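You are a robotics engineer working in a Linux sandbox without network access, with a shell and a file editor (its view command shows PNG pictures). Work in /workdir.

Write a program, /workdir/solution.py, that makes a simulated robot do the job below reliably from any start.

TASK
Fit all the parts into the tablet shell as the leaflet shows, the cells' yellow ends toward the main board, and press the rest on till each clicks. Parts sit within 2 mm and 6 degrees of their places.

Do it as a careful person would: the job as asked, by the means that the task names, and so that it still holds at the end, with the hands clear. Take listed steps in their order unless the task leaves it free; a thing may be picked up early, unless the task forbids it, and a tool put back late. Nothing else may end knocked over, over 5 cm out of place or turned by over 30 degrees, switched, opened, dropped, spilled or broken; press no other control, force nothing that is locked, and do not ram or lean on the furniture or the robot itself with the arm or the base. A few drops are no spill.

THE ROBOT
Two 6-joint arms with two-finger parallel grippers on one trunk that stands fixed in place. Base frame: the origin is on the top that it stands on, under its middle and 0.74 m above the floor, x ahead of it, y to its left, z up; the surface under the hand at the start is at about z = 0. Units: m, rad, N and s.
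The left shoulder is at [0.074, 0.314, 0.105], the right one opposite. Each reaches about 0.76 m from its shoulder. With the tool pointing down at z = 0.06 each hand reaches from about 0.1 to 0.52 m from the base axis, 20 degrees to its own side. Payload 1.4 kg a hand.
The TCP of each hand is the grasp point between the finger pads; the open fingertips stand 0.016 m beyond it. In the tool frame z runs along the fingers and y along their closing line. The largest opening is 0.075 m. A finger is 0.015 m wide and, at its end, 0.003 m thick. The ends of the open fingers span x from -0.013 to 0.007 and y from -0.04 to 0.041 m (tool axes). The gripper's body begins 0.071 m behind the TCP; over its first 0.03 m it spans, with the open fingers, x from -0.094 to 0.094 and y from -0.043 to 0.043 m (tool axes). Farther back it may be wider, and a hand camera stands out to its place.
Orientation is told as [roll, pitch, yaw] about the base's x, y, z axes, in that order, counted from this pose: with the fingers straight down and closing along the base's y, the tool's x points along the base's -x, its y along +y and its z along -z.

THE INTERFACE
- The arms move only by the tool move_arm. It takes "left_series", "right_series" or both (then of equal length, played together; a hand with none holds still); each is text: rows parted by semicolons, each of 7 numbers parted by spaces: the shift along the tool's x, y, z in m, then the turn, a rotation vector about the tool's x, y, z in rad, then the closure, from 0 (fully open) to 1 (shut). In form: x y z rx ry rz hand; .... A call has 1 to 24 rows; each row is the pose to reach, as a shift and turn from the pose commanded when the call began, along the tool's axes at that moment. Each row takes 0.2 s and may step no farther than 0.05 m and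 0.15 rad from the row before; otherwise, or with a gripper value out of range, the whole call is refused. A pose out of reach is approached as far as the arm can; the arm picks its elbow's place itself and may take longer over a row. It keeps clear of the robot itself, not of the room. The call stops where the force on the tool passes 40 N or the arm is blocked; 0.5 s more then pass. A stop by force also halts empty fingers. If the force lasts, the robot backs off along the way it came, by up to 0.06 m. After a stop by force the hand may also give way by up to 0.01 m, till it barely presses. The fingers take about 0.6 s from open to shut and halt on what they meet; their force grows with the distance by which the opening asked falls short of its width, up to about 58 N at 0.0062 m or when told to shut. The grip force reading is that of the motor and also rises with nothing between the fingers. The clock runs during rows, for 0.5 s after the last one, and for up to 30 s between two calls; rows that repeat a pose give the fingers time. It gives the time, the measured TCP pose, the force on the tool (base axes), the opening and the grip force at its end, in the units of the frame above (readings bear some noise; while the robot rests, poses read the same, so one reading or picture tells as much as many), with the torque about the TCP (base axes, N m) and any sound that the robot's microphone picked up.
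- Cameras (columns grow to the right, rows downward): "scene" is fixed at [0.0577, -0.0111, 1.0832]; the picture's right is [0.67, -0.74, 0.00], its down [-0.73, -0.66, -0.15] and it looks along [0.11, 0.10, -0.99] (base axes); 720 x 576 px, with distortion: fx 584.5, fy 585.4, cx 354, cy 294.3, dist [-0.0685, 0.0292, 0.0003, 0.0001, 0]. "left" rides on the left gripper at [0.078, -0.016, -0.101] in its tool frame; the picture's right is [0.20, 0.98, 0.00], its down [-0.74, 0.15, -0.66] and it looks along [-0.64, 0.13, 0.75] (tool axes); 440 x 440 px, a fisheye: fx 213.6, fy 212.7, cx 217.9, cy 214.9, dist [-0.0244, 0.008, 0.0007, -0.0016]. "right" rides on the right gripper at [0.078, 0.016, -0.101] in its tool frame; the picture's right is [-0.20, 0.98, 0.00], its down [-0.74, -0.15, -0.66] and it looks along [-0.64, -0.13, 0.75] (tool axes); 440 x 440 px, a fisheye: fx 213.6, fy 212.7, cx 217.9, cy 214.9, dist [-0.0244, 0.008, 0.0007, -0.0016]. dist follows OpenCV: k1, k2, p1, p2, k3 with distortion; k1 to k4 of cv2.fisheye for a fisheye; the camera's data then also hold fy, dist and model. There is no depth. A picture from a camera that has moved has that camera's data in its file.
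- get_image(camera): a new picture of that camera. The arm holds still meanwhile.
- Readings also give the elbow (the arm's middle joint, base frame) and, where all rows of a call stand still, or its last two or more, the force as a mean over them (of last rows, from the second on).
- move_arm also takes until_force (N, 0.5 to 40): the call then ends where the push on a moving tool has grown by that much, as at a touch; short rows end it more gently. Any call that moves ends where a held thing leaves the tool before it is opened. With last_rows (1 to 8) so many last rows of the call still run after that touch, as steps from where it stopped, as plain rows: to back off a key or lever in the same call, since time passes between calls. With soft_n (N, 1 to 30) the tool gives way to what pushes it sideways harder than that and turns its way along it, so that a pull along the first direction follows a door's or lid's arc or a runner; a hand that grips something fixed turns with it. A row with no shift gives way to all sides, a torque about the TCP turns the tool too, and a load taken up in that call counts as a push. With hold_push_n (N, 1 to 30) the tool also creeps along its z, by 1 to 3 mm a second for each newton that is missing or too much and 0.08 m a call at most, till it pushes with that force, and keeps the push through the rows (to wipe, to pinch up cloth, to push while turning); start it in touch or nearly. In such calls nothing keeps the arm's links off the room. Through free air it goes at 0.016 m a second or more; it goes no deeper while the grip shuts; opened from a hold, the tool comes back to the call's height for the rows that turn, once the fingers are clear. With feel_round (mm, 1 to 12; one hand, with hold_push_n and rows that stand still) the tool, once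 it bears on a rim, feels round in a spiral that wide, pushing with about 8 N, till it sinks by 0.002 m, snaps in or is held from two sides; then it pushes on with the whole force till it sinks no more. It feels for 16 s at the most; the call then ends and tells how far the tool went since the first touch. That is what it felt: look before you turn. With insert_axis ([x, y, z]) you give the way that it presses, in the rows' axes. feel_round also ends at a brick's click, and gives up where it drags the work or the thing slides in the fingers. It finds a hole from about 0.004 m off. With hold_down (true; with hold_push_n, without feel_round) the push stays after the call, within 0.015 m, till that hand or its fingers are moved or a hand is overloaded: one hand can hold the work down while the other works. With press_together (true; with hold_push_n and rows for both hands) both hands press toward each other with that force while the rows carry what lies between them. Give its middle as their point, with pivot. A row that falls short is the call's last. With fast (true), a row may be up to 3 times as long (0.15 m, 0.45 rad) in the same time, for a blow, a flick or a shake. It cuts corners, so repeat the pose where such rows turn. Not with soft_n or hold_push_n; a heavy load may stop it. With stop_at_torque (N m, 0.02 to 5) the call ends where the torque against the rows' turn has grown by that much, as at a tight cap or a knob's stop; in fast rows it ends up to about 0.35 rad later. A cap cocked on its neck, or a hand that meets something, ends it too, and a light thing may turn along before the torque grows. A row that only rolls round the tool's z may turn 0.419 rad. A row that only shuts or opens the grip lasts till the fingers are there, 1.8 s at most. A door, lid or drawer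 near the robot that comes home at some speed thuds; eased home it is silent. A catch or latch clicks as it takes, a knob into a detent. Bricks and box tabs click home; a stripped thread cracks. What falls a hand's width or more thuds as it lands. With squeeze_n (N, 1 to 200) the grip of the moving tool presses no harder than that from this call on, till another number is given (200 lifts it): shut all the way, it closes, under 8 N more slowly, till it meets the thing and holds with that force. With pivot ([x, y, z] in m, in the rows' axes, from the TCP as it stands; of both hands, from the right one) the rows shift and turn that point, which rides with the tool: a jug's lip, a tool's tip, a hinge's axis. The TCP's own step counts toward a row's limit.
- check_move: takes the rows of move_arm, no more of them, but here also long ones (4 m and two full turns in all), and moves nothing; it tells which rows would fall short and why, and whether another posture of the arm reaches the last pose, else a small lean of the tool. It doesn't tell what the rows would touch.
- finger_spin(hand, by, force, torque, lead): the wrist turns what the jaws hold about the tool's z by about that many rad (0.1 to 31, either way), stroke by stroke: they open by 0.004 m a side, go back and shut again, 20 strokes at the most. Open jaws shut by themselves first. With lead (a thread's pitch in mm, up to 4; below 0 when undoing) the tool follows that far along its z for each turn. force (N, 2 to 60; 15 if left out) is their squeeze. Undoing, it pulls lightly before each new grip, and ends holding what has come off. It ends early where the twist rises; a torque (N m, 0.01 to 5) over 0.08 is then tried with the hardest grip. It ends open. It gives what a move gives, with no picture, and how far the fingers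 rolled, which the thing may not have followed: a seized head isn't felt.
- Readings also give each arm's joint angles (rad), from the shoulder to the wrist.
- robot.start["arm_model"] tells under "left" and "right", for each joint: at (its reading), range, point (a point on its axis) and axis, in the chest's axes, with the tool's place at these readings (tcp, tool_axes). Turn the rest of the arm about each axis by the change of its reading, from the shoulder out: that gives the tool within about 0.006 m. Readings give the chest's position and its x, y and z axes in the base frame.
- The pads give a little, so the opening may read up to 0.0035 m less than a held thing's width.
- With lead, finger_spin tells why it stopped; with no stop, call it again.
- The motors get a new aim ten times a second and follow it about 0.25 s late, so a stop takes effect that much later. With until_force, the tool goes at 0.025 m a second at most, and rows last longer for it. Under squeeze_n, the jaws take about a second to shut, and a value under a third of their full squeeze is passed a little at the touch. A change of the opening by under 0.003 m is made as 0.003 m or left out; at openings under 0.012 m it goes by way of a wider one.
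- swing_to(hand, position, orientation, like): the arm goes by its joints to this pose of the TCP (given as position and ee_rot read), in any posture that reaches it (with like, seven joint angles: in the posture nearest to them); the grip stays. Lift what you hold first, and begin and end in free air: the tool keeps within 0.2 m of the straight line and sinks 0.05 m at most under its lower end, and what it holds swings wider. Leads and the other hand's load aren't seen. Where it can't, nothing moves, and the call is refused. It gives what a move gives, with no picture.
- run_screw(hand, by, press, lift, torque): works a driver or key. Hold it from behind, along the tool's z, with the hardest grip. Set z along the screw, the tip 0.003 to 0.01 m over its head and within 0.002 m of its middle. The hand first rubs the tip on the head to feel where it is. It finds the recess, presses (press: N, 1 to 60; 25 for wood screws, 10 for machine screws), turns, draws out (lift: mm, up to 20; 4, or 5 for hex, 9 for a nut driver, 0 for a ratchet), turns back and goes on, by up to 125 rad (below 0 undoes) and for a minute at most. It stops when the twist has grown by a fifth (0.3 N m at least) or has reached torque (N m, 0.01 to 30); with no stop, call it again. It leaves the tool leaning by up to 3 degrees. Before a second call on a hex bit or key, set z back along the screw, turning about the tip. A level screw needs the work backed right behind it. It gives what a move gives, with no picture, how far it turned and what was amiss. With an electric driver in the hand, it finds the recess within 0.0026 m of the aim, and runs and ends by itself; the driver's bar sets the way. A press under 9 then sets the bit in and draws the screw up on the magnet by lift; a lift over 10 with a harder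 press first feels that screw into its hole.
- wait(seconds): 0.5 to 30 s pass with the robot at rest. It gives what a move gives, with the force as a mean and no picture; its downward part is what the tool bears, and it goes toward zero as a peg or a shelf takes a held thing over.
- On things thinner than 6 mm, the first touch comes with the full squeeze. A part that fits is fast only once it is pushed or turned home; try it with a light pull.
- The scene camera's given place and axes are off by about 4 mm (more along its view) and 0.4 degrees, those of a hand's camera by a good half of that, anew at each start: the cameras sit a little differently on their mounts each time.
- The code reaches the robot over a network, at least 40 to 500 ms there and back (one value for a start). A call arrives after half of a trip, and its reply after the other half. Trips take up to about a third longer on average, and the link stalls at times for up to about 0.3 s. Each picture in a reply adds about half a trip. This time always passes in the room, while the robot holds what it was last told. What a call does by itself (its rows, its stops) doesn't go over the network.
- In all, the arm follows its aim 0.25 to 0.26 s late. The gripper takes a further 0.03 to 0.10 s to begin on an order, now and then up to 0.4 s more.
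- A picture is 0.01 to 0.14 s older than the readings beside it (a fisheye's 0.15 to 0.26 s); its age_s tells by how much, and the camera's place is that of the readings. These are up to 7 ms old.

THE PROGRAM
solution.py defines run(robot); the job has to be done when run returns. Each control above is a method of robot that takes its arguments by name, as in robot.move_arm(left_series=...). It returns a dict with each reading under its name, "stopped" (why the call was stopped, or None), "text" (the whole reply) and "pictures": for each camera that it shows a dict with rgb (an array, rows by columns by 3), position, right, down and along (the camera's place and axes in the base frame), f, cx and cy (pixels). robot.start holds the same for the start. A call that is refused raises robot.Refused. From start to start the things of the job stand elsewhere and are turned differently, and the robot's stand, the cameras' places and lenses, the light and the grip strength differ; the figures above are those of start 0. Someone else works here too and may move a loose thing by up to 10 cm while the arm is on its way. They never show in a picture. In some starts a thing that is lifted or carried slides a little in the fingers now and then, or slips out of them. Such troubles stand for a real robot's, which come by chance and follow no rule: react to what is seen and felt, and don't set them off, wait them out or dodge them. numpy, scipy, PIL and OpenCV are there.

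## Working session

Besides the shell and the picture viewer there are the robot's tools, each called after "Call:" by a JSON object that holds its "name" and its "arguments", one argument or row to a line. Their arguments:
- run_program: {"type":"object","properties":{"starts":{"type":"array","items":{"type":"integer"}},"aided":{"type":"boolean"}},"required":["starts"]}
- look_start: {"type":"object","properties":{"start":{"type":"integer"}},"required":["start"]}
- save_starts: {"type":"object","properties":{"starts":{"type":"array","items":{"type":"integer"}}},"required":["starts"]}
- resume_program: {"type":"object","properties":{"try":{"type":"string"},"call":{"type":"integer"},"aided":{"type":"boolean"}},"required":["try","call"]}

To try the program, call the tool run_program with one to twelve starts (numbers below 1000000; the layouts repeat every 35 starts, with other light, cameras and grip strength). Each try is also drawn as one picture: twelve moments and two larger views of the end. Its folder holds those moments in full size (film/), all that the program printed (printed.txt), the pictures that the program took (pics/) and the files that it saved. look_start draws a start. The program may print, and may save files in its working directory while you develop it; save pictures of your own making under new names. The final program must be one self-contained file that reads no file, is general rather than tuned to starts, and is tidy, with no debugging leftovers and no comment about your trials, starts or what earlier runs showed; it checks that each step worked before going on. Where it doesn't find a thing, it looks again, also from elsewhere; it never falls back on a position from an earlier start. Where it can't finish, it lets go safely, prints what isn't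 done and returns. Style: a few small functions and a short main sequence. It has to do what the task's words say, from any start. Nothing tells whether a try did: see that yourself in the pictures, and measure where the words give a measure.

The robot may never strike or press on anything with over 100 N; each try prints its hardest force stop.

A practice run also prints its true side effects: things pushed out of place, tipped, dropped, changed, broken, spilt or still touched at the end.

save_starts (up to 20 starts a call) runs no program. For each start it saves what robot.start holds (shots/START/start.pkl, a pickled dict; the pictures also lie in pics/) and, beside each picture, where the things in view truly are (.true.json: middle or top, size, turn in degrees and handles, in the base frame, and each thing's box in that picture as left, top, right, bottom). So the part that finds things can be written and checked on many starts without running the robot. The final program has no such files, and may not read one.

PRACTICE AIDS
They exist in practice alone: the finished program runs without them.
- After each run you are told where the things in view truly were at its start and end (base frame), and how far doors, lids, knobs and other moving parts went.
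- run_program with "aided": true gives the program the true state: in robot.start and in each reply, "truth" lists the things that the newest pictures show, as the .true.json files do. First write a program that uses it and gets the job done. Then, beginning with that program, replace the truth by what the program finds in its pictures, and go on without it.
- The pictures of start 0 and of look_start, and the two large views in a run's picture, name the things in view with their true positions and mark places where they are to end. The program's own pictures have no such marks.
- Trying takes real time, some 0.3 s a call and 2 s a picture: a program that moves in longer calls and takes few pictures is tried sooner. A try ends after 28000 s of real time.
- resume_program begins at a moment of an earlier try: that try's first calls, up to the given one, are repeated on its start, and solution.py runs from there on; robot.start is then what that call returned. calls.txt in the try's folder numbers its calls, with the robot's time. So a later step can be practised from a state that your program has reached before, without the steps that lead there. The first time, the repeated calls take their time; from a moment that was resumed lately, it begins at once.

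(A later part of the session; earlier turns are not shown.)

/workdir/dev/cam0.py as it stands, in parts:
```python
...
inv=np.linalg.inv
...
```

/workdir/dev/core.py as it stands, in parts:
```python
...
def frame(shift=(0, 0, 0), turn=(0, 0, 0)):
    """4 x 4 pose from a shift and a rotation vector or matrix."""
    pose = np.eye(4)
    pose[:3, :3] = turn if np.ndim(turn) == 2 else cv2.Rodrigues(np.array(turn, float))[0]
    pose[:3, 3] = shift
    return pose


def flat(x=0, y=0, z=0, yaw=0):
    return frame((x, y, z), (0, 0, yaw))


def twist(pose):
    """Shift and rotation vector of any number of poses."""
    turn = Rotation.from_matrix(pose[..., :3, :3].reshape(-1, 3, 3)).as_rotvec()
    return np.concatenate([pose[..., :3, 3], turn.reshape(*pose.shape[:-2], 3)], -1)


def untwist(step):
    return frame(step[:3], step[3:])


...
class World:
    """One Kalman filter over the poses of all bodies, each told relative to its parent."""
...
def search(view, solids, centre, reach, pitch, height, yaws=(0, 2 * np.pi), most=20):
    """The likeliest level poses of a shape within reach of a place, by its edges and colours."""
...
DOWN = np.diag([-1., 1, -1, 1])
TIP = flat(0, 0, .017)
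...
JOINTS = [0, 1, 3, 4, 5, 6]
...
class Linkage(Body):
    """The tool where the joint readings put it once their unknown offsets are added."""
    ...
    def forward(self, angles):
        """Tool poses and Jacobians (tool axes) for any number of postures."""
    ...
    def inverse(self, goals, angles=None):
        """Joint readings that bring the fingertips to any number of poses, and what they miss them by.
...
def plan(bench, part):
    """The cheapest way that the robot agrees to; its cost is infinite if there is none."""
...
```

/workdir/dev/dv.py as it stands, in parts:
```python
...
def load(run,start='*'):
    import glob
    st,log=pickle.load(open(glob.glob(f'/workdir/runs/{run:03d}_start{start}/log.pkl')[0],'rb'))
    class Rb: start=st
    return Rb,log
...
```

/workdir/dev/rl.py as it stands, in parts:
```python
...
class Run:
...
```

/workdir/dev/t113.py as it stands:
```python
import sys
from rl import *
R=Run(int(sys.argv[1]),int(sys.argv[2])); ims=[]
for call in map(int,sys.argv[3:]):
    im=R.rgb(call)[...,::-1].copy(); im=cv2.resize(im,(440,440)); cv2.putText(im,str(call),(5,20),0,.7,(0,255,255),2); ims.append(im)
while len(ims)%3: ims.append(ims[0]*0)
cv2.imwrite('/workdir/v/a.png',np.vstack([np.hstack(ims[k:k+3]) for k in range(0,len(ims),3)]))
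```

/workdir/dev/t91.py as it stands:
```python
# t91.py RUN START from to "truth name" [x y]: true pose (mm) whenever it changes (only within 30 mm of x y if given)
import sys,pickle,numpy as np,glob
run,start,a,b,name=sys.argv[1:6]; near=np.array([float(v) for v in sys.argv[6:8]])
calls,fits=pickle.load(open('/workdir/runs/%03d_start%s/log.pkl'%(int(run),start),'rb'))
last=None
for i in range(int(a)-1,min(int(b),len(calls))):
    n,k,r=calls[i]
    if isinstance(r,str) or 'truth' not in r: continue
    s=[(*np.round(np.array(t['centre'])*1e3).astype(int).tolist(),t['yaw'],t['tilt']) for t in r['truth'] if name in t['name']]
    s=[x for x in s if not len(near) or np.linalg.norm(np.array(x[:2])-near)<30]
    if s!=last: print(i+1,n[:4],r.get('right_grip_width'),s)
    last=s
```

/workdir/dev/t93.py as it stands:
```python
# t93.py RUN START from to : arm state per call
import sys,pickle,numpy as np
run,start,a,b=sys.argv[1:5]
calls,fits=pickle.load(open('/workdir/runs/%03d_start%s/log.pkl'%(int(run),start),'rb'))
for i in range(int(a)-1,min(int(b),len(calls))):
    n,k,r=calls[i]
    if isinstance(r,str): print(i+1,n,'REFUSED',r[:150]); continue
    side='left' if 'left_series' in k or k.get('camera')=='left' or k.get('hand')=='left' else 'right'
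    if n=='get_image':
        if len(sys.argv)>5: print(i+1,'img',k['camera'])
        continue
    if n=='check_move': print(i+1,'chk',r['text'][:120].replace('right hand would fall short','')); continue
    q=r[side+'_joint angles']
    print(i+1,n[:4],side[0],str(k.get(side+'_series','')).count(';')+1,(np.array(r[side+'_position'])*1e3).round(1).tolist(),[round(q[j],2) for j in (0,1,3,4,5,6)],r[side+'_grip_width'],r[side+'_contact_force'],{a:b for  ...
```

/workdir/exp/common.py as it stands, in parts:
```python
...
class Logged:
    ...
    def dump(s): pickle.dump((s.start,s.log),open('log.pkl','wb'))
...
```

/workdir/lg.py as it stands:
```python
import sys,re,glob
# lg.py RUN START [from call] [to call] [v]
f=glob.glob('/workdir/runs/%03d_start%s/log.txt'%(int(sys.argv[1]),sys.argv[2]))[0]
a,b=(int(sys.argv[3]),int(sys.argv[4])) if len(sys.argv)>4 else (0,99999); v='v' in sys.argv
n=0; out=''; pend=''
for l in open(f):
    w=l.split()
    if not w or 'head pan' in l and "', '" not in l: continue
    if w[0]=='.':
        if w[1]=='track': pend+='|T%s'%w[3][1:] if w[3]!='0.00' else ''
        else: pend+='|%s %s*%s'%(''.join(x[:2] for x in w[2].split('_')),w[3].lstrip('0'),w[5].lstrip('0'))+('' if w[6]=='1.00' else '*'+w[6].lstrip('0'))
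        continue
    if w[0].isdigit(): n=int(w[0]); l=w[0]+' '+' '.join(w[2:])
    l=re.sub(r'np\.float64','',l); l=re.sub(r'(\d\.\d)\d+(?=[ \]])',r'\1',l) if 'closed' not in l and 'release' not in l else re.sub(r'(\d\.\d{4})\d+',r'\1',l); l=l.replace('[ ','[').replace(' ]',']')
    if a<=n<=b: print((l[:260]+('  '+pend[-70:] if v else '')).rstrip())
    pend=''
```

```bash
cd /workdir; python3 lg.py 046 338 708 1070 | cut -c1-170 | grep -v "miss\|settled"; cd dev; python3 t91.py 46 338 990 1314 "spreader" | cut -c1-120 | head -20
```

```text
708 DONE short ribbon [0.1 0.3 0.1 0.5 -0.0 -1.2]
708 PART short ribbon 0
708 plan 5.4 left lean -0.3 (1, 0, np.False_) False [-40. 25.4 22.9]
723 late [0. 0.0 -0.0 0.0 0. 0.]
726 lies [310.3 -145.9 -9.9 4.2 -13.7 26.4]
726 PART short ribbon 1
726 plan 5.6 left lean -0.3 (0, 0, np.False_) False [-40. 25.4 22.9]
758 lies [310.6 -145.8 -9.6 15.8 -12.6 16.8]
758 PART short ribbon 2
758 plan 5.6 left lean -0.3 (3, 0, np.False_) False [-40. 25.4 22.9]
765 lead [309.8 -98.1 13.7]
768 lead [311.0 -159.0 14.5]
786 lead [198.3 -171.6 19.4]
804 lead [308.2 -134.7 13.5]
808 ! check_move ["right hand would fall short: row 4, 6, 7, 8 (row 4: the arm would meet the robot's body; short by 0.0 m and 0.0 rad; another posture of the arm reaches
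830 ! check_move ["right hand would fall short: row 5, 6, 7, 8, 9 (row 5: the arm would meet the robot's body; short by 0.0 m and 0.2 rad; another posture of the arm reac
844 ! check_move ["right hand would fall short: row 3, 4, 5, 6, 7 (row 3: the arm would meet the robot's body; short by 0.0 m and 0.0 rad; another posture of the arm reac
862 found short ribbon score 0.4 [282.6 -25.9 -2.5] -96.20178247853701
862 lies [156.7 -57.4 -25.3 -5.5 -79.0 -100.1]
862 PART short ribbon 3
862 plan 30.7 left lean 0.0 (3, 0, np.False_) False [-40. 25.4 22.9]
875 lead [306.8 -99.7 13.6]
885 lead [308.8 -163.1 15.5]
894 lead [192.4 -170.8 13.6]
939 found short ribbon score 0.7 [192.2 -173.4 11.2] -87.99326142299384
939 lies [304.6 -145.8 -12.0 29.6 -615.2 43.4]
939 PART short ribbon 4
939 plan 4.0 left lean 0.0 (1, 0, np.False_) False [-40. 25.4 22.9]
962 lies [303.2 -146.3 -11.8 69.3 -830.2 72.4]
962 PART short ribbon 5
962 plan 3.6 left lean 0.2 (1, 0, np.True_) False [-40. 25.4 22.9]
974 closed 0.0294 [-0.56 -0.19 0.02 -2.2 0.78 3.37] plan z -1.0 [-0.2 0.3 2.7]
975 clasp [0.1 0.0 0.1 4.4 -11.8 -0.3]
978 in hand [0.12 -0.03 0.1 -1.67 -34.08 -0.22] release 0.0044 0.24
982 drop [-0.0 -0.5 4.0 -7.7 -11.0 -2.4]
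985 lies [-0.2 -0.3 1.1 5.5 0.9 -13.1]
989 laid [-0.2 -0.2 1.5 8.7 -2.4 -16.3]
993 press (0, 0) 13 [-0.5 -1. 11.1] ['snap']
996 DONE short ribbon [0.2 -0.0 0.0 0.2 0.0 -2.0]
996 PART spreader 0
996 plan 4.6 left lean -0.2 (1, 0, np.False_) False [-3. 54. 23.9]
1012 closed 0.0171 [-0.09 -0.6 -1.4 -3.04 -1.75 -0.77] plan z -3.0 [0.1 -2.3 0.6]
1013 clasp [0.2 0.0 0.9 2.2 1.5 0.1]
1014 ! move_arm ['stopped in row 4 (left hand): the held thing left the tool; the commanded pose is now the measured one']
1016 ! move_arm ['left hand out of reach, approached as far as the arm can: row 3 (row 3: joint 4 at its end (1 is at the shoulder); short by 0.0 m and 0.0 rad)']
1018 lies [227.4 -58.4 -11.7 -12.5 2.1 29.9]
1018 PART spreader 1
1018 plan 5.3 left lean -0.3 (0, 0, np.False_) False [-3. 54. 23.9]
1022 bare 0.0
1035 lead [295.2 -132.7 1.7]
1037 late [-0. -0.0 0.0 0.0 0. -0.0]
1045 found spreader score 0.9 [296.2 -130.0 7.3] -88.35241953684078
1045 lies [223.5 -70.7 -16.2 424.9 18.4 35.3]
1045 PART spreader 2
1045 plan 19.0 left lean -0.1 (0, 0, np.False_) True [-3. 54. 23.9]
1066 closed 0.0 [3.44 -0.99 -2.65 22.68 -21.74 5.35] plan z 4.4 [0.5 -1.4 4.2]
1070 lies [222.2 -71.7 -15.8 412.4 0.1 27.4]
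1070 PART spreader 3
1070 plan 19.1 left lean -0.1 (2, 0, np.False_) True [-3. 54. 23.9]
990 move 0.0749 []
1264 get_ None [(308, -127, 14, -88.0, 90)]
1267 get_ None []
1270 get_ None [(308, -127, 14, -88.0, 90)]
1274 get_ None []
```

```bash
cd /workdir/dev; python3 t91.py 46 338 700 980 "short ribbon" 195 -178 | cut -c1-120 | head -20; python3 t93.py 46 338 712 724 | cut -c1-150; python3 t93.py 46 338 1010 1021 | cut -c1-150; rm -f ../v/a.png; python3 t113.py 46 338 722 757 1013 1018 1022 1065
```

```text
700 move 0.0007 []
715 get_ None [(195, -181, 13, -88.0, 0)]
752 move 0.0007 [(195, -180, 13, -88.0, 0)]
754 move 0.0007 [(195, -180, 13, -89.0, 0)]
756 move 0.0007 [(195, -175, 11, -88.0, 59)]
768 get_ None []
771 get_ None [(195, -175, 11, -88.0, 59)]
974 move 0.0749 [(194, -175, 11, -88.0, 57)]
976 move 0.0749 [(194, -175, 47, -88.0, 57)]
977 move 0.0749 []
712 chk every row is in reach
713 chk every row is in reach
714 move l 21 [195.7, -165.7, 77.6] [1.27, 0.8, 0.89, 1.17, 1.48, -0.17] 0.05 [-0.9, 1.9, -0.7]  
716 move l 2 [196.0, -165.7, 77.6] [1.27, 0.8, 0.89, 1.17, 1.48, -0.17] 0.0378 [-0.6, 1.3, -0.6] {'squeeze_n': 18} 
717 move l 2 [194.2, -169.5, 42.3] [1.27, 0.81, 1.01, 1.04, 1.47, -0.16] 0.0378 [0.0, -0.8, 0.0]  
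719 move l 2 [194.3, -169.3, 39.6] [1.27, 0.81, 1.02, 1.03, 1.48, -0.15] 0.0378 [-0.2, 1.4, 0.2]  
721 move l 2 [192.0, -170.1, 39.2] [1.28, 0.8, 1.04, 1.02, 1.47, -0.15] 0.0378 [0.6, -2.8, 0.4]  
723 move l 2 [193.8, -169.5, 30.6] [1.27, 0.8, 1.07, 0.98, 1.48, -0.16] 0.0378 [1.0, -3.8, -0.2]  
724 move l 3 [193.2, -169.2, 29.8] [1.28, 0.8, 1.07, 0.98, 1.48, -0.16] 0.0378 [0.9, -2.2, 0.1]  
1010 move l 2 [309.2, -108.5, 27.6] [1.01, 0.92, 0.87, 1.2, 1.44, -0.42] 0.0262 [2.6, -3.4, -0.4]  
1012 move l 2 [309.3, -108.3, 27.5] [1.01, 0.92, 0.87, 1.2, 1.43, -0.42] 0.0171 [0.1, -2.3, 0.6] {'squeeze_n': 18} 
1014 move l 4 [309.1, -107.8, 64.0] [1.01, 0.93, 0.7, 1.35, 1.43, -0.42] 0.0 [-0.1, -0.2, -0.5]  stopped in row 4 (left hand): the held thing left the
1015 swin l 1 [308.9, -107.9, 63.9] [1.01, 0.93, 0.7, 1.35, 1.43, -0.42] 0.0 [-0.5, 0.9, 0.0]  
1016 move l 3 [309.2, -107.5, 97.7] [1.01, 0.98, 0.46, 1.52, 1.43, -0.42] 0.0 [-1.8, 2.5, 0.3]  
1017 swin l 1 [309.3, -107.8, 97.9] [1.01, 0.99, 0.45, 1.53, 1.43, -0.42] 0.0 [0.9, -0.1, 0.6]  
1018 move l 2 [308.7, -108.1, 57.2] [1.02, 0.94, 0.71, 1.34, 1.44, -0.42] 0.0 [3.9, -4.0, 0.8]  
1019 chk every row is in reach
1020 chk every row is in reach
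1021 move l 1 [310.5, -122.1, 69.7] [1.01, 0.89, 0.75, 1.26, 1.39, -0.41] 0.0381 [-1.4, 1.3, -1.5]  Traceback (most recent call last):
  File "/workdir/dev/t113.py", line 5, in <module>
    im=R.rgb(call)[...,::-1].copy(); im=cv2.resize(im,(440,440)); cv2.putText(im,str(call),(5,20),0,.7,(0,255,255),2); ims.append(im)
       ~~~~~^^^^^^
  File "/workdir/dev/rl.py", line 11, in rgb
    return cv2.imread(s.files[call])[...,::-1].copy()
                      ~~~~~~~^^^^^^
KeyError: 1018
```

View /workdir/v/a.png

```text
The path /workdir/v/a.png does not exist. Please provide a valid path.
```

```bash
cd /workdir/dev; sed -i 's/^for call in map(int,sys.argv\[3:\]):/for call in map(int,sys.argv[3:]):\n    while R.calls[call-1][0]!="get_image": call-=1/' t113.py; rm -f ../v/a.png; python3 t113.py 46 338 722 757 1013 1022 1045 1065; cd ..;  python3 lg.py 046 338 712 760 | cut -c1-100 | grep "miss\|late"
```

```text
718 miss [0.3 2.0 -0.9 2.6 8. -1.2] 0.41
720 miss [1.3 1.5 1.8 -0.9 13.8 -0.0] 0.38
722 miss [0.8 -0.2 2.9 1.9 10.7 -3.5] 0.45
723 late [0. 0.0 -0.0 0.0 0. 0.]
733 miss [0.8 1.5 1.6 1.0 5.7 -5.3] 0.46
735 miss [-1.5 -2.1 -1.6 12.1 -0.4 -11.0] 0.50
737 miss [-1.5 -2.3 -0.3 2.8 -2.4 -7.4] 0.51
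739 miss [1.1 1.7 4.7 -9.8 -1.4 6.9] 0.41
741 miss [-3.2 -2.0 -8.6 16.7 -3.5 0.7] 0.51
743 miss [1.8 2.7 3.3 -7.4 2.1 0.2] 0.51
745 miss [-0.3 -0.5 0.3 -3.9 -0.0 5.4] 0.50
747 miss [1.3 2.2 2.3 -12.2 3.9 6.1] 0.32
749 miss [0.5 1.1 1.6 -3.9 2.4 3.5] 0.51
751 miss [-3.7 -4.3 -6.3 19.8 -4.6 -10.8] 0.47
753 miss [0.5 2.3 2.5 -1.3 -1.9 4.8] 0.45
755 miss [-1.9 -3.1 -3.1 7.6 -0. -2.5] 0.38
757 miss [0.4 1.1 2.8 -9.1 -0.2 2.5] 0.00
```

View /workdir/v/a.png

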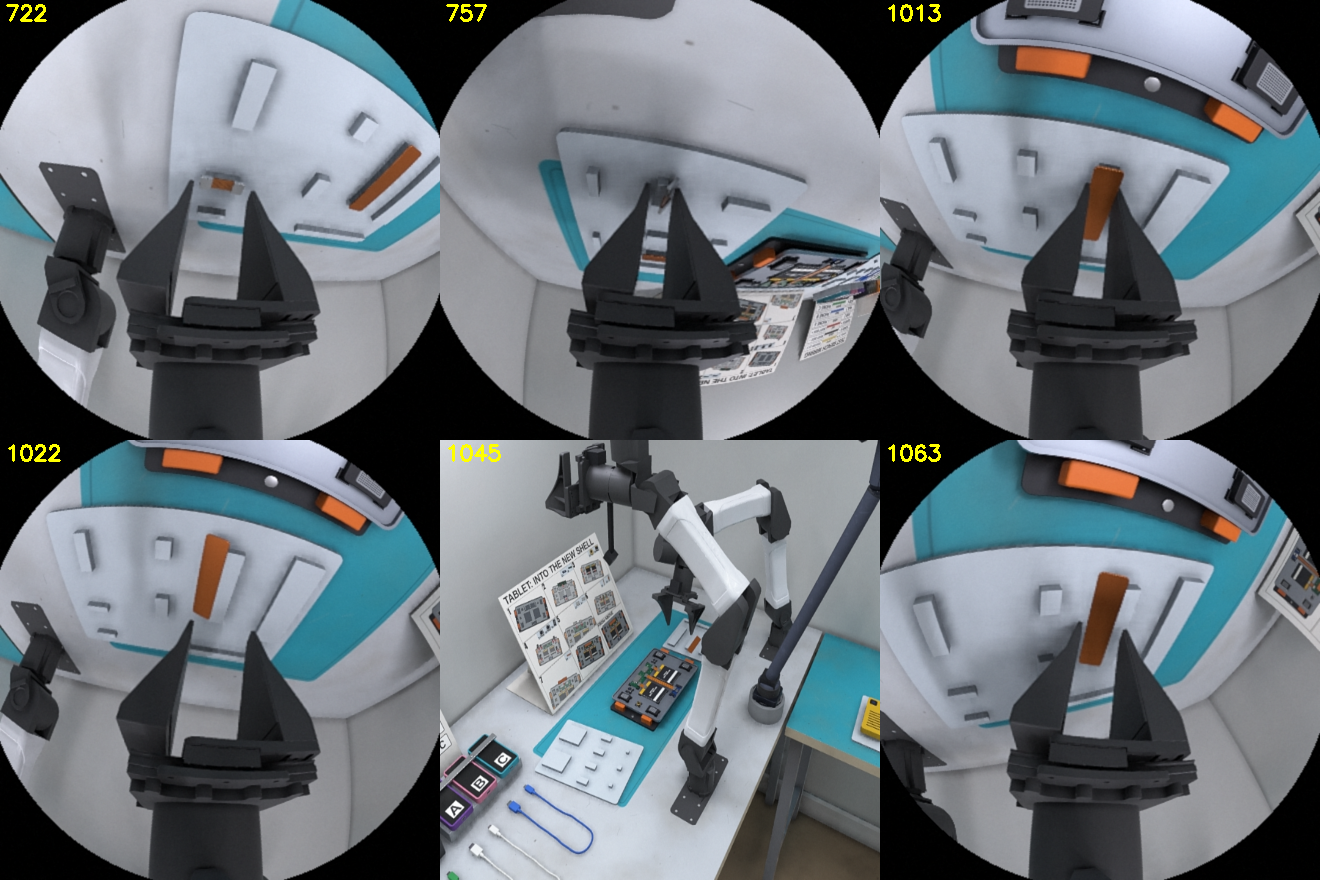

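```bash
cd /workdir && cat > dev/t115.py <<'E'
import glob,re,collections
T=collections.defaultdict(lambda:[0,[]])
for f in sorted(glob.glob('/workdir/runs/0[2-9]*/log.txt')):
    run=int(f.split('/')[3][:3])
    if run<28 or run in(35,36,37,40,41,42,43): continue
    name=None; key=f.split('/')[3].replace('_start','/')[1:]; since=None; prev=None
    for l in open(f):
        m=re.search(r'(?:PART|SECURE) (.*?)(?: \d+)?$',l.strip())
        if m: prev=name; name=m[1]; since=None
        if re.search(r'\bclasp \[',l): T[name][0]+=1; since=int(l.split()[0])
        if 'left the tool' in l and since: T[name][1].append('%s:%d+%d'%(key,since,int(l.split()[0])-since))
for k in sorted(T): print(k,T[k][0],' '.join(T[k][1]))
E
python3 dev/t115.py; cd dev; python3 - <<'E'
from rl import *
R=Run(46,338)
np.set_printoptions(precision=3,suppress=True,linewidth=200)
for i in range(730,758):
    n,k,r=R.calls[i-1]
    if n=='move_arm': print(i,np.array(k['left_series'].split(';')[-1].split(),float)[:6]*1e3,np.array(r['left_joint angles'])[[0,1,3,4,5,6]],np.array(r['left_position'])*1e3)
E
```

```text
cell 137 28/282:102+2 29/285:156+2 38/312:143+2 45/331:220+2 46/334:210+3 46/338:135+4
charging board 68 
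large camera 62 29/285:249+1
long can 58 
long ribbon 70 32/294:612+1 39/320:591+2
main board 82 28/281:48+1 29/288:43+3 30/294:35+3
motor 61 46/334:264+4
short can 58 
short ribbon 116 
small camera 67 
speaker 249 
spreader 65 28/284:840+1 34/312:718+1 34/312:748+1 34/312:771+1 46/338:1013+1
731 [0. 0. 0. 0. 0. 0.] [1.302 0.932 0.641 1.461 1.85  1.415] [ 195.4 -178.    77. ]
732 [  9.605   5.939  27.144 -14.786  18.781  20.728] [1.302 0.92  0.812 1.333 1.845 1.401] [ 193.8 -174.7   39.7]
734 [  1.26   -2.715   5.449 -15.309 -16.761  14.754] [1.306 0.932 0.773 1.349 1.848 1.398] [ 194.  -178.3   43.1]
736 [ 1.346  0.718  0.46  -5.429 -0.577 10.254] [1.307 0.953 0.738 1.372 1.854 1.396] [ 194.1 -178.7   42.3]
738 [-1.873  2.347 -6.961 16.626  8.115 -5.564] [1.306 0.942 0.777 1.356 1.852 1.391] [ 193.6 -174.8   37.5]
740 [ -3.649  -3.944  -8.706  16.003   1.238 -23.782] [1.304 0.932 0.744 1.377 1.847 1.396] [ 194.6 -177.6   50.9]
742 [  5.924   7.548  23.113 -49.822   2.765   5.93 ] [1.304 0.934 0.789 1.353 1.848 1.405] [ 193.6 -173.6   38. ]
744 [-3.489 -4.929 -8.339 17.377 -3.848  5.539] [1.302 0.953 0.747 1.375 1.848 1.396] [ 194.9 -175.5   39.9]
746 [  2.555   2.41    5.947  11.807   5.291 -12.869] [1.302 0.937 0.822 1.319 1.847 1.401] [ 194.1 -173.9   28.4]
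748 [-1.582 -1.139 -1.771  8.255 -8.149 -4.892] [1.302 0.927 0.838 1.297 1.847 1.401] [ 195.  -176.5   29.2]
750 [-3.702 -5.012 -7.092 18.759 -9.381 -7.675] [1.302 0.923 0.808 1.312 1.848 1.408] [ 196.4 -179.7   38.5]
752 [ 10.643  11.238  18.099 -53.075  14.863  29.382] [1.306 0.915 0.867 1.285 1.85  1.401] [ 193.  -173.9   27.7]
754 [ -3.431  -8.572  -7.23   23.679   1.924 -16.616] [1.304 0.935 0.803 1.318 1.845 1.403] [ 194.8 -178.9   34. ]
756 [ -1.214   3.814  -4.048   8.293 -12.068   3.548] [1.304 0.932 0.834 1.306 1.85  1.403] [ 194.5 -175.1   28.4]
```

```bash
cd /workdir && cat > dev/t116.py <<'E'
import glob,re,collections,sys,pickle,numpy as np
for f in sorted(glob.glob('/workdir/runs/0[2-9]*/log.txt')):
    run=int(f.split('/')[3][:3])
    if run<28 or run in(35,36,37,40,41,42,43): continue
    name=None; key=f.split('/')[3].replace('_start','/')[1:]; L=[l for l in open(f) if not l.startswith('            .')]; calls=None
    for i,l in enumerate(L):
        m=re.search(r'(?:PART|SECURE) (.*?)(?: (\d+))?$',l.strip())
        if m: name=m[1]; att=m[2]
        if name!=sys.argv[1]: continue
        if ' plan ' in l and 'closed' not in l: plan=re.search(r'plan (\S+) (\w)\w+ lean (\S+) \((\d+)',l).groups()
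        if ' closed ' in l: cl=re.search(r'closed (\S+) \[(.*?)\] plan z (\S+)',l).groups()
        if re.search(r'\bclasp \[',l):
            c=np.array(re.search(r'\[(.*)\]',l)[1].split(),float); o=np.array(cl[1].split(),float)
            lost='left the tool' in L[i+1]
            calls=calls or pickle.load(open(f[:-3]+'pkl','rb'))[0]; n=int(l.split()[0]); side='left' if plan[1]=='l' else 'right'
            a,b=calls[n-2][2],calls[n][2]
            if lost or len(sys.argv)>2: print(key,att,*plan,'w%.1f'%(float(cl[0])*1e3),'z%.1f'%(float(cl[2])-c[2]),'roll %d'%c[3],'y %.1f'%o[1],'J3 %.2f'%a[side+'_joint angles'][3],'F',a[side+'_grasp_force'],'w2 %.1f'%(b[side+'_grip_width']*1e3),'LOST'*lost)
E
python3 dev/t116.py spreader all | cut -c1-100
```

```text
28/266 0 2.8 r 0.00 1 w17.6 z-4.2 roll 3 y 0.2 J3 1.95 F 16.3 w2 17.6 
28/281 0 2.9 r 0.00 2 w17.4 z-4.2 roll 1 y 0.7 J3 1.82 F 14.6 w2 17.4 
28/283 0 4.6 r -0.20 2 w17.3 z-3.8 roll 6 y 0.0 J3 1.98 F 14.3 w2 17.3 
28/284 0 2.8 r 0.00 2 w17.4 z-4.7 roll 0 y 0.3 J3 2.03 F 14.5 w2 17.4 
28/284 1 3.3 l -0.10 0 w17.2 z0.8 roll 7 y -0.3 J3 1.19 F 15.6 w2 0.0 LOST
28/284 2 8.5 l 0.00 1 w17.4 z-3.3 roll -30 y 0.1 J3 1.19 F 15.3 w2 17.2 
29/274 0 2.8 r 0.00 1 w17.4 z-5.1 roll 3 y -1.2 J3 2.10 F 14.8 w2 17.4 
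29/288 0 2.8 r 0.00 1 w17.4 z-5.6 roll 2 y -0.1 J3 2.00 F 14.6 w2 17.4 
29/290 0 4.9 r -0.20 2 w17.2 z-3.6 roll 7 y -0.7 J3 2.01 F 14.1 w2 17.2 
29/292 0 4.7 r -0.20 0 w17.5 z-5.1 roll -3 y 1.0 J3 2.09 F 15.5 w2 17.5 
29/292 2 3.4 l 0.00 1 w17.5 z-4.6 roll -4 y -3.7 J3 1.51 F 15.2 w2 17.4 
29/293 0 2.8 r 0.00 1 w17.5 z-4.0 roll 2 y -0.5 J3 1.91 F 16.0 w2 17.5 
30/285 0 3.4 r -0.10 1 w17.6 z-0.4 roll -6 y 1.2 J3 0.87 F 15.0 w2 17.6 
30/287 0 2.8 r 0.00 1 w17.4 z-2.6 roll -7 y 0.7 J3 2.15 F 16.5 w2 17.4 
30/294 0 2.8 r 0.00 1 w17.5 z-5.8 roll 3 y 0.5 J3 1.60 F 14.8 w2 17.5 
30/297 0 2.8 r 0.00 1 w17.6 z-2.3 roll -3 y 0.2 J3 1.46 F 15.0 w2 17.6 
30/297 1 3.7 r 0.00 1 w17.6 z-4.8 roll -5 y 0.2 J3 2.08 F 16.8 w2 17.6 
30/298 0 2.8 r 0.00 1 w17.4 z-4.3 roll 6 y -0.3 J3 1.46 F 14.7 w2 17.4 
32/299 0 4.1 r -0.20 1 w17.5 z-5.7 roll 5 y -0.1 J3 0.78 F 15.1 w2 17.5 
32/300 0 2.8 r 0.00 1 w17.3 z-3.0 roll 3 y -0.6 J3 1.42 F 15.3 w2 17.3 
32/302 0 4.8 r -0.20 2 w17.3 z-3.6 roll -1 y 0.2 J3 1.94 F 14.2 w2 17.3 
32/303 0 4.1 l -0.20 1 w17.5 z-5.2 roll 2 y -0.2 J3 0.87 F 15.5 w2 17.5 
33/286 0 2.8 r 0.00 1 w17.5 z-4.4 roll 3 y 0.9 J3 1.31 F 16.2 w2 17.5 
33/294 0 2.8 r 0.00 1 w17.5 z-5.6 roll 0 y -0.4 J3 1.61 F 15.9 w2 17.5 
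33/304 0 5.6 r -0.30 2 w17.3 z-2.6 roll 2 y -0.9 J3 2.17 F 14.9 w2 17.3 
33/305 0 2.8 r 0.00 1 w17.5 z-4.8 roll 6 y -0.6 J3 1.81 F 15.3 w2 17.5 
33/306 0 2.8 r 0.00 1 w17.5 z-5.0 roll 2 y -0.5 J3 1.36 F 15.1 w2 17.5 
33/307 0 2.8 r 0.00 1 w17.4 z-3.5 roll 1 y 0.5 J3 2.05 F 15.0 w2 17.4 
34/308 0 2.8 r 0.00 2 w17.2 z-2.2 roll -3 y 0.8 J3 2.02 F 14.7 w2 17.2 
34/311 0 3.7 r 0.00 1 w17.5 z-5.7 roll -1 y 0.3 J3 2.23 F 14.9 w2 17.5 
34/312 0 3.3 r -0.10 1 w17.5 z-5.6 roll 9 y -0.0 J3 0.98 F 14.8 w2 7.7 LOST
34/312 2 7.0 r -0.20 1 w17.1 z2.9 roll -14 y -0.6 J3 1.02 F 16.6 w2 0.0 LOST
34/312 3 17.1 r -0.20 0 w17.1 z2.6 roll -10 y -1.0 J3 0.95 F 15.6 w2 0.0 LOST
34/313 0 2.8 r 0.00 2 w17.5 z-6.2 roll 2 y -0.5 J3 1.97 F 14.8 w2 17.5 
34/314 0 5.5 r -0.20 2 w17.1 z-2.1 roll -7 y 0.9 J3 1.80 F 14.9 w2 17.1 
38/310 0 5.1 l -0.30 1 w17.1 z-1.4 roll 4 y -1.5 J3 0.98 F 14.4 w2 17.1 
38/310 1 4.3 l 0.10 2 w17.1 z-1.7 roll -5 y -1.1 J3 1.35 F 14.8 w2 17.1 
38/310 2 4.0 l -0.20 0 w17.1 z-1.1 roll -11 y -0.1 J3 1.68 F 15.7 w2 17.1 
38/310 3 7.3 l 0.00 4 w17.4 z-3.0 roll -2 y -0.1 J3 1.38 F 15.6 w2 17.4 
38/312 0 3.3 r -0.10 1 w17.5 z-3.3 roll 4 y -1.4 J3 0.98 F 14.4 w2 17.4 
38/317 0 2.8 r 0.00 1 w17.6 z-4.2 roll 3 y -0.8 J3 2.12 F 16.1 w2 17.6 
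38/318 0 6.4 r -0.30 2 w17.2 z-3.2 roll -2 y 1.1 J3 2.02 F 15.1 w2 17.2 
38/319 0 3.2 r 0.00 0 w17.3 z-2.8 roll 3 y 0.7 J3 1.99 F 14.9 w2 17.3 
39/320 0 4.1 r -0.20 1 w17.3 z-2.0 roll 1 y 0.1 J3 1.04 F 15.2 w2 17.3 
39/321 0 2.8 r 0.00 1 w17.4 z-5.9 roll 4 y -0.9 J3 1.31 F 15.7 w2 17.4 
39/350 0 5.8 r -0.20 4 w17.3 z-4.8 roll 0 y -1.0 J3 2.00 F 15.6 w2 17.3 
39/353 0 5.6 r -0.30 2 w17.1 z-3.3 roll -3 y 0.2 J3 2.02 F 14.7 w2 17.1 
44/315 0 4.1 r -0.20 2 w17.5 z-4.7 roll 4 y -0.6 J3 1.95 F 16.0 w2 17.5 
44/322 0 2.8 r 0.00 1 w17.4 z-4.5 roll 4 y -0.8 J3 2.16 F 16.5 w2 17.4 
44/323 0 2.8 r 0.00 1 w17.6 z-3.7 roll 5 y -0.3 J3 1.86 F 15.4 w2 17.6 
44/324 0 2.8 r 0.00 1 w17.5 z-4.1 roll 3 y -0.8 J3 2.11 F 16.1 w2 17.5 
44/327 0 4.8 r -0.20 2 w17.5 z-4.9 roll 6 y -1.8 J3 2.11 F 14.7 w2 17.5 
45/325 0 6.0 r -0.20 2 w17.5 z-4.9 roll 7 y -1.1 J3 1.99 F 14.9 w2 17.5 
45/328 0 2.8 r 0.00 1 w17.5 z-4.7 roll 2 y 0.4 J3 1.92 F 15.1 w2 17.5 
45/329 0 2.8 r 0.00 1 w17.5 z-4.3 roll -2 y 0.1 J3 1.61 F 15.0 w2 17.5 
45/330 0 2.8 r 0.00 1 w17.5 z-3.9 roll 3 y 0.0 J3 2.02 F 15.7 w2 17.5 
45/331 0 2.8 r 0.00 1 w17.4 z-4.3 roll 9 y -0.3 J3 1.90 F 15.1 w2 17.4 
45/332 0 2.8 r 0.00 1 w17.5 z-6.6 roll 4 y -0.8 J3 1.47 F 14.3 w2 17.5 
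46/333 0 2.8 r 0.00 1 w17.5 z-4.2 roll 4 y -0.9 J3 1.48 F 14.5 w2 17.5 
46/334 0 4.6 r 0.10 1 w17.5 z-3.4 roll 2 y -1.4 J3 1.08 F 16.0 w2 17.5 
46/335 0 2.8 r 0.00 1 w17.5 z-6.0 roll 4 y 1.0 J3 1.42 F 16.7 w2 17.5 
46/336 0 2.8 r 0.00 1 w17.5 z-3.6 roll 0 y -0.0 J3 1.95 F 16.1 w2 17.5 
46/336 1 3.8 r -0.10 2 w17.2 z-1.4 roll -10 y -0.4 J3 1.62 F 13.6 w2 17.2 
46/337 0 5.5 r -0.20 4 w17.2 z-3.1 roll 3 y -0.7 J3 1.97 F 15.3 w2 17.2 
46/338 0 4.6 l -0.20 1 w17.1 z-3.9 roll 2 y -0.6 J3 0.87 F 14.6 w2 0.0 LOST
```

```bash
cd /workdir/dev && cat dv.py | head -30; cat ../src/p1_geometry.py | sed -n 1,60p
```

```text
from core import *
import pickle,time
from cam0 import save,grid,up
np.set_printoptions(precision=2,suppress=True,linewidth=220)
def overlay(sk,k=3,roi=None,view=None,bright=1):
    view=view or sk.view
    im=cv2.resize(np.clip(view.picture['rgb']/view.camera.gain*bright,0,255).astype(np.uint8),None,fx=k,fy=k,interpolation=cv2.INTER_CUBIC)
    if sk is not None:
        uv=(view.project(unit(sk.points)+sk.across*getattr(sk,'shift',np.zeros(len(sk.points)))[:,None]/view.focal)+.5)*k-.5
        for (u,v),g in zip(uv,getattr(sk,'good',np.ones(len(uv)))):
            cv2.circle(im,(int(u*16),int(v*16)),16,(0,255,0) if g>.3 else (255,255,0) if g>.095 else (255,0,0),-1,cv2.LINE_AA,4)
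    return im[roi[1]*k:roi[3]*k,roi[0]*k:roi[2]*k] if roi else im
def load(run,start='*'):
    import glob
    st,log=pickle.load(open(glob.glob(f'/workdir/runs/{run:03d}_start{start}/log.pkl')[0],'rb'))
    class Rb: start=st
    return Rb,log
OLD=dict(board='main board',charger='charging board',large='large camera',small='small camera',longcan='long can',shortcan='short can',longrib='long ribbon',shortrib='short ribbon',trayL='left tray',trayR='right tray')
SHAPES.update({k:SHAPES[v] for k,v in OLD.items()})
NEW={v:k for k,v in OLD.items()}
import collections
import contextlib
import copy
import itertools
import re
import time

import cv2
import numpy as np
from numpy.linalg import inv, norm
from scipy import fft, optimize
from scipy.spatial.transform import Rotation

MM = 1e-3


# ---------------------------------------------------------------- geometry

def frame(shift=(0, 0, 0), turn=(0, 0, 0)):
    """4 x 4 pose from a shift and a rotation vector or matrix."""
    pose = np.eye(4)
    pose[:3, :3] = turn if np.ndim(turn) == 2 else cv2.Rodrigues(np.array(turn, float))[0]
    pose[:3, 3] = shift
    return pose


def flat(x=0, y=0, z=0, yaw=0):
    return frame((x, y, z), (0, 0, yaw))


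def twist(pose):
    """Shift and rotation vector of any number of poses."""
    turn = Rotation.from_matrix(pose[..., :3, :3].reshape(-1, 3, 3)).as_rotvec()
    return np.concatenate([pose[..., :3, 3], turn.reshape(*pose.shape[:-2], 3)], -1)


def untwist(step):
    return frame(step[:3], step[3:])


def apply(pose, points):
    return np.asarray(points) @ pose[:3, :3].T + pose[:3, 3]


def unit(v):
    return v / (norm(v, axis=-1, keepdims=True) + 1e-12)


def adjoint(pose):
    matrix = np.zeros((6, 6))
    matrix[:3, :3] = matrix[3:, 3:] = pose[:3, :3]
    matrix[:3, 3:] = np.cross(pose[:3, 3], pose[:3, :3].T).T
    return matrix


def heading(pose):
    return np.arctan2(pose[1, 0], pose[0, 0])


def raised(pose, by):
```

```bash
cd /workdir/dev && cat > t117.py <<'E'
# exact commanded posture vs measured
import sys,glob
from dv import *
def chain(d):
    st=int(d.split('start')[1]); calls,_=pickle.load(open(d+'/log.pkl','rb'))
    start=pickle.load(open(f'/workdir/shots/{st%35}/start.pkl','rb')); out=[]
    for side in ('left','right'):
        L=Linkage(World(),start['arm_model'][side],np.array(start['chest position'])); L.limits=L.limits+[[-.06],[.06]]; cmd=None; q=None
        for i,(n,k,r) in enumerate(calls):
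            if isinstance(r,str): continue
            if n=='swing_to' and k['hand']==side: cmd=frame(k['position'],Rotation.from_euler('xyz',k['orientation']).as_matrix())@DOWN; rows=0
            elif n=='move_arm' and side+'_series' in k:
                if 'hold_push_n' in k or r['stopped'] or 'out of reach' in r['text']: cmd=None
                rows=k[side+'_series'].split(';')
                if cmd is not None: cmd=cmd@untwist(np.array(rows[-1].split(),float)[:6])
                rows=len(rows)
            else: continue
            if cmd is None: continue
            m=np.array(r[side+'_joint angles'])[JOINTS]
            q,miss=L.inverse(cmd@TIP,m)
            rd=frame(r[side+'_position'],Rotation.from_euler('xyz',r[side+'_ee_rot']).as_matrix())@DOWN@TIP
            out.append((side,i+1,rows,q,m,twist(inv(L.forward(m)[0])@rd),rd[:3,3]-(cmd@TIP)[:3,3]))
    return out
if __name__=='__main__':
    np.set_printoptions(precision=0,suppress=True,linewidth=200,floatmode='fixed')
    d=glob.glob('/workdir/runs/%03d_start%s'%(int(sys.argv[1]),sys.argv[2]))[0]; p=None
    for side,i,rows,q,m,e,dp in chain(d):
        if int(sys.argv[3])<=i<=int(sys.argv[4]) and p is not None: print(side[0],i,rows,'J3 %.2f'%q[2],'dq',((q-p)*1e3)[:5].astype(int),'m-q',((m-q)*1e3)[:5].astype(int),'dp',dp*1e3,'fk',e[:3]*1e3)
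        p=q
E
python3 t117.py 46 338 712 760
```

```text
l 714 21 J3 0.88 dq [1280  897 -921 -288  -74] m-q [ -1 -10   9  -4   1] dp [1. 0. 3.] fk [-0. -0. -0.]
l 716 2 J3 0.88 dq [0 0 0 0 0] m-q [ -1 -10   8  -6   1] dp [1. 0. 3.] fk [ 0. -0. -0.]
l 717 2 J3 1.02 dq [   4   12  138 -140   -8] m-q [ -4 -11  -6   3   4] dp [ 3. -1.  8.] fk [-0. -1. -1.]
l 719 2 J3 1.03 dq [  2 -26  13 -14  15] m-q [-4 12 -7  7 -4] dp [ 1.  1. -4.] fk [-0. -0. -0.]
l 721 2 J3 1.04 dq [  0 -11  12 -10 -12] m-q [-1 17 -6  3  4] dp [ 1.  1. -7.] fk [ 0.  0. -0.]
l 723 2 J3 1.09 dq [ -4  -6  51 -51   4] m-q [  0  23 -22  19   1] dp [-0.  1. -5.] fk [-0. -1. -0.]
l 724 3 J3 1.09 dq [0 0 0 0 0] m-q [  1  23 -19  15   1] dp [-1.  1. -6.] fk [ 1. -0. -0.]
l 725 0 J3 1.08 dq [  1  21 -17  15   0] m-q [0 1 2 0 0] dp [-1.  1. -2.] fk [ 0. -0. -0.]
l 726 2 J3 0.97 dq [  -1  -31 -106  102   -6] m-q [ -2   9  19 -11   2] dp [  0.   3. -10.] fk [ 0. -1.  0.]
l 729 19 J3 0.64 dq [  29  172 -333  378  386] m-q [  0 -16   5   0  -6] dp [-1.  1.  5.] fk [-0.  1.  1.]
l 731 2 J3 0.64 dq [0 0 0 0 0] m-q [-1 -9  2  3 -4] dp [-1.  1.  4.] fk [ 0.  0. -1.]
l 732 2 J3 0.81 dq [  -4  -31  173 -124  -16] m-q [ 2 10  0  0  7] dp [-0.  1. -4.] fk [ 0. -0. -1.]
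l 734 2 J3 0.75 dq [  7  45 -61  31  19] m-q [ -1 -23  23 -15  -9] dp [-1. -1.  5.] fk [-0.  0.  0.]
l 736 2 J3 0.74 dq [ 2  6 -8  8  1] m-q [-2 -8 -2 -1 -5] dp [ 0. -1.  5.] fk [ 0.  0. -0.]
l 738 2 J3 0.79 dq [ -4 -42  50 -24 -11] m-q [  0  23 -14   7   4] dp [ 0.  1. -7.] fk [0. 0. 0.]
l 740 2 J3 0.75 dq [ -2   0 -37  20  -4] m-q [ 0 12 -9  8  3] dp [ 0.  1. -4.] fk [-0.  0. -0.]
l 742 2 J3 0.80 dq [ -1  27  43 -19   5] m-q [  2 -13  -7   3   0] dp [-1. -2.  8.] fk [0. 1. 0.]
l 744 2 J3 0.74 dq [  0  12 -59  27   0] m-q [ 0 -6  9 -1 -1] dp [-1.  2.  1.] fk [0. 1. 0.]
l 746 2 J3 0.85 dq [ -1 -44 107 -75  -7] m-q [  2  21 -23  17   4] dp [-1.  1. -4.] fk [0. 1. 0.]
l 748 2 J3 0.85 dq [ 0 -7  6 -8  6] m-q [  2  19 -13   3  -2] dp [-2. -1. -6.] fk [0. 0. 0.]
l 750 2 J3 0.82 dq [  0   1 -32  10   6] m-q [  1  13 -10   7  -7] dp [-2.  1. -5.] fk [0. 1. 1.]
l 752 2 J3 0.86 dq [ 4 20 42 -4 -5] m-q [  0 -14   5 -14   0] dp [ 1. -3.  6.] fk [-0.  0. -0.]
l 754 2 J3 0.80 dq [ -1  17 -63  21  -5] m-q [  0 -12   4  -2   1] dp [0. 0. 4.] fk [-0.  1.  1.]
l 756 2 J3 0.86 dq [  2 -40  58 -28  10] m-q [ -1  24 -22  13  -4] dp [ 0.  0. -6.] fk [-0.  0. -0.]
l 758 2 J3 0.67 dq [  -4   48 -189  150  -10] m-q [  0 -18  13 -10   3] dp [ 0. -1.  5.] fk [0. 0. 0.]
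```

```bash
cd /workdir/dev && cat > t118.py <<'E'
import glob,re,collections,sys,pickle,numpy as np
rows=[]
for run in map(int,sys.argv[1:]):
  for f in sorted(glob.glob('/workdir/runs/%03d*/log.txt'%run)):
    calls=pickle.load(open(f[:-3]+'pkl','rb'))[0]; last=-9
    for l in open(f):
        m=re.search(r'^ *(\d+) +\d+ +miss \[(.*?)\]',l)
        if m:
            n=int(m[1]); c=calls[n-2]
            if c[0]=='move_arm' and not isinstance(c[2],str):
                side='left' if 'left_series' in c[1] else 'right'; step=np.linalg.norm(np.array(c[1][side+'_series'].split(';')[-1].split(),float)[:3])
                rows.append((c[2][side+'_joint angles'][3],n-last==2,step,*np.array(m[2].split(),float)[:3]))
            last=n
a=np.array(rows)
for lo,hi in zip((0,.7,.8,.9,1,1.1,1.2,1.4,1.7,2),(.7,.8,.9,1,1.1,1.2,1.4,1.7,2,3)):
    k=(a[:,0]>=lo)&(a[:,0]<hi); b=a[k&(a[:,1]>0)]
    if len(b): print('J3 %.1f-%.1f'%(lo,hi),'firsts',(k&(a[:,1]==0)).sum(),'repeats',len(b),'rms xy %.1f z %.1f'%(np.sqrt((b[:,3:5]**2).sum(1).mean()),np.sqrt((b[:,5]**2).mean())),'|z|>3: %.2f'%(abs(b[:,5])>3).mean(),'xy>2: %.2f'%(np.hypot(b[:,3],b[:,4])>2).mean())
E
python3 t118.py 33 34 38 39 44 45 46
```

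```text
J3 0.0-0.7 firsts 3 repeats 15 rms xy 3.6 z 3.6 |z|>3: 0.33 xy>2: 0.53
J3 0.7-0.8 firsts 15 repeats 56 rms xy 3.1 z 3.1 |z|>3: 0.29 xy>2: 0.38
J3 0.8-0.9 firsts 67 repeats 191 rms xy 1.8 z 2.4 |z|>3: 0.21 xy>2: 0.26
J3 0.9-1.0 firsts 102 repeats 277 rms xy 1.4 z 1.8 |z|>3: 0.10 xy>2: 0.12
J3 1.0-1.1 firsts 96 repeats 231 rms xy 1.4 z 1.5 |z|>3: 0.03 xy>2: 0.12
J3 1.1-1.2 firsts 59 repeats 145 rms xy 1.1 z 1.7 |z|>3: 0.11 xy>2: 0.08
J3 1.2-1.4 firsts 133 repeats 326 rms xy 1.4 z 1.4 |z|>3: 0.06 xy>2: 0.12
J3 1.4-1.7 firsts 362 repeats 580 rms xy 1.2 z 1.1 |z|>3: 0.02 xy>2: 0.06
J3 1.7-2.0 firsts 676 repeats 1068 rms xy 1.1 z 0.9 |z|>3: 0.01 xy>2: 0.05
J3 2.0-3.0 firsts 632 repeats 1000 rms xy 1.3 z 0.9 |z|>3: 0.01 xy>2: 0.06
```

```bash
cd /workdir/dev && cat > t119.py <<'E'
from t117 import *
D=[]
for run in (38,39,44,45,46):
    for d in sorted(glob.glob('/workdir/runs/%03d_start*'%run)):
        c=chain(d)
        for a,b in zip(c,c[1:]):
            if a[0]==b[0] and 0<b[1]-a[1]<=2 and b[2]>0: D.append((d.split('/')[3],b[0],b[1],b[2],a[3],a[4],b[3],b[4]))
pickle.dump(D,open('moves.pkl','wb')); print(len(D))
E
time python3 t119.py; cat > t120.py <<'E'
import pickle,numpy as np,collections
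np.set_printoptions(precision=1,suppress=True,linewidth=200)
D=pickle.load(open('moves.pkl','rb'))
q0,m0,q1,m1=[np.array([d[k] for d in D])[:,1:4]*1e3 for k in (4,5,6,7)]
dm=m1-m0; e=m1-q1; J3=m1[:,1]/1e3; rows=np.array([d[3] for d in D])
for lo,hi in zip((.6,.8,.9,1,1.1,1.3,1.6),(.8,.9,1,1.1,1.3,1.6,2.3)):
    out=[]
    for pat in ((1,-1,1),(-1,1,-1),(1,1,-1),(-1,-1,1)):
        k=(J3>=lo)&(J3<hi)&((dm*pat)>2).all(1)&(abs(dm).max(1)<110)&(rows==2)
        out.append('%3d %s±%s'%(k.sum(),np.round(np.median(e[k],0)).astype(int),np.round(e[k].std(0)).astype(int)) if k.sum()>2 else '-')
    print(lo,' | '.join(out))
E
python3 t120.py
```

```text
9028
0.6  22 [-9  9 -3]±[ 7 15  9] |  25 [12 -8  6]±[11 12  8] |   4 [ 5 -9  9]±[14 11  7] |   3 [ 1  3 -3]±[ 6 18 13]
0.8  47 [-11   8  -4]±[ 7 10  7] |  47 [15 -5  6]±[ 7 10  7] |   9 [-10   5   2]±[7 8 5] |   6 [11  8 -7]±[12  9  7]
0.9  37 [-10   7  -2]±[6 8 5] |  80 [12 -3  3]±[ 6 10  7] |  17 [-13  -4   3]±[4 8 5] |  10 [11  6 -3]±[13 10  7]
1  16 [-7  2  1]±[ 8 10  7] |  60 [12 -1  3]±[6 8 6] |  32 [-11  -1   3]±[4 8 6] | -
1.1  23 [-11   7  -3]±[7 7 5] |  41 [11 -6  4]±[16 10 11] |  65 [-10  -7   5]±[4 6 4] |  12 [14  8 -4]±[2 6 5]
1.3  39 [-8  5 -1]±[4 5 6] |  37 [11 -3  3]±[4 5 5] | 253 [-11  -6   5]±[3 5 4] | 103 [15  7 -2]±[4 6 5]
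1.6 123 [-7  7 -2]±[5 5 7] | 115 [ 9 -4  3]±[6 5 5] | 1406 [-8 -6  5]±[4 4 4] | 308 [11  7 -4]±[4 4 4]
real	0m12.192s
user	0m12.221s
sys	0m0.136s
```

```bash
cd /workdir; cat exp/reach.py | head -30; cd dev; python3 - <<'E'
from dv import *
start=pickle.load(open('/workdir/shots/23/start.pkl','rb'))
L=Linkage(World(),start['arm_model']['left'],np.array(start['chest position'])); print(L.base)
for r,lean in ((.53,-.3),(.5,-.3),(.47,-.3),(.55,-.5),(.5,-.5),(.44,0),(.42,0),(.38,0),(.3,0),(.2,0)):
    g=flat(L.base[0]+r,L.base[1],.02)@frame(turn=(0,lean,0))@DOWN
    q,m=L.inverse(g); J=L.forward(q); W=J[0][:3,:3]@J[1][:3]
    print(r,lean,q[1:4],'dx',W[0,1:4],'dz',W[2,1:4],'hop',W@np.array([0,-12,-20,25,0,0]))
E
```

```text
import pickle
def note(*a): pass
def record(*a): pass
def run(robot):
    bench=Bench(robot); out=[]; rng=np.random.default_rng(int(abs(robot.start['left_position'][0])*1e4))
    for arm in bench.arms: arm.sync()
    bench.park(bench.arms[0]); arm=bench.arms[1]; L=arm.links
    arm.travel(flat(.3,-.2,.15,.4)@DOWN)
    while len(out)<1300:
        if rng.random()<.55:
            a=rng.uniform(-1.6,2.2); p=L.base[:2]+rng.uniform(.07,.22)*np.array([np.cos(a),np.sin(a)])
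        else: p=rng.uniform([-.02,-.2],[.2,.2])
        pose=flat(*p,rng.choice([0,.02,.06]),rng.uniform(-np.pi,np.pi))@frame(turn=(0,rng.choice([0,0,rng.uniform(-.55,.3)]),0))@DOWN
        q,miss=L.inverse(pose)
        if norm(miss[:3])>MM or norm(miss[3:])>.01: continue
        hi=L.inverse(raised(pose,.08),q)[0]
        path=np.array([arm.aim+(hi-arm.aim)*s for s in np.linspace(.125,1,8)]+[q])
        rows=twist(TIP@inv(L.forward(arm.aim)[0])@L.forward(path)[0]@inv(TIP))
        try: r=robot.check_move(right_series=';'.join(' '.join('%.6f'%v for v in (*s,.5)) for s in rows))['text']
        except robot.Refused as e: r='refused '+str(e)
        out.append((pose,q,r))
    pickle.dump((robot.start['arm_model'],out),open('reach.pkl','wb'))
[0.06 0.3  0.06]
0.53 -0.3 [1.03 0.63 1.18] dx [-0.09 -0.22 -0.26] dz [-0.51 -0.28 -0.03] hop [-1.04 -0.   10.94]
0.5 -0.3 [0.82 1.01 1.01] dx [-0.09 -0.26 -0.26] dz [-0.48 -0.29 -0.03] hop [-0.17 -0.   10.63]
0.47 -0.3 [0.68 1.26 0.9 ] dx [-0.09 -0.29 -0.26] dz [-0.45 -0.28 -0.03] hop [ 0.36  0.   10.23]
0.55 -0.5 [0.82 1.06 0.76] dx [-0.09 -0.26 -0.25] dz [-0.53 -0.34 -0.08] hop [ 0.14  0.   10.97]
0.5 -0.5 [0.6  1.43 0.61] dx [-0.09 -0.3  -0.25] dz [-0.48 -0.33 -0.08] hop [ 0.9   0.   10.26]
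0.44 0 [0.93 0.82 1.39] dx [-0.09 -0.24 -0.26] dz [-0.42 -0.21  0.04] hop [-0.57 -0.   10.3 ]
0.42 0 [0.81 1.03 1.29] dx [-0.09 -0.27 -0.26] dz [-0.4  -0.21  0.04] hop [-0.09 -0.   10.06]
0.38 0 [0.63 1.35 1.17] dx [-0.09 -0.3  -0.26] dz [-0.36 -0.2   0.04] hop [0.56 0.   9.52]
0.3 0 [0.32 1.8  1.02] dx [-0.09 -0.34 -0.26] dz [-0.28 -0.2   0.04] hop [1.29 0.   8.38]
0.2 0 [-0.04  2.22  0.96] dx [-0.09 -0.35 -0.26] dz [-0.18 -0.19  0.04] hop [1.56 0.   7.08]
```

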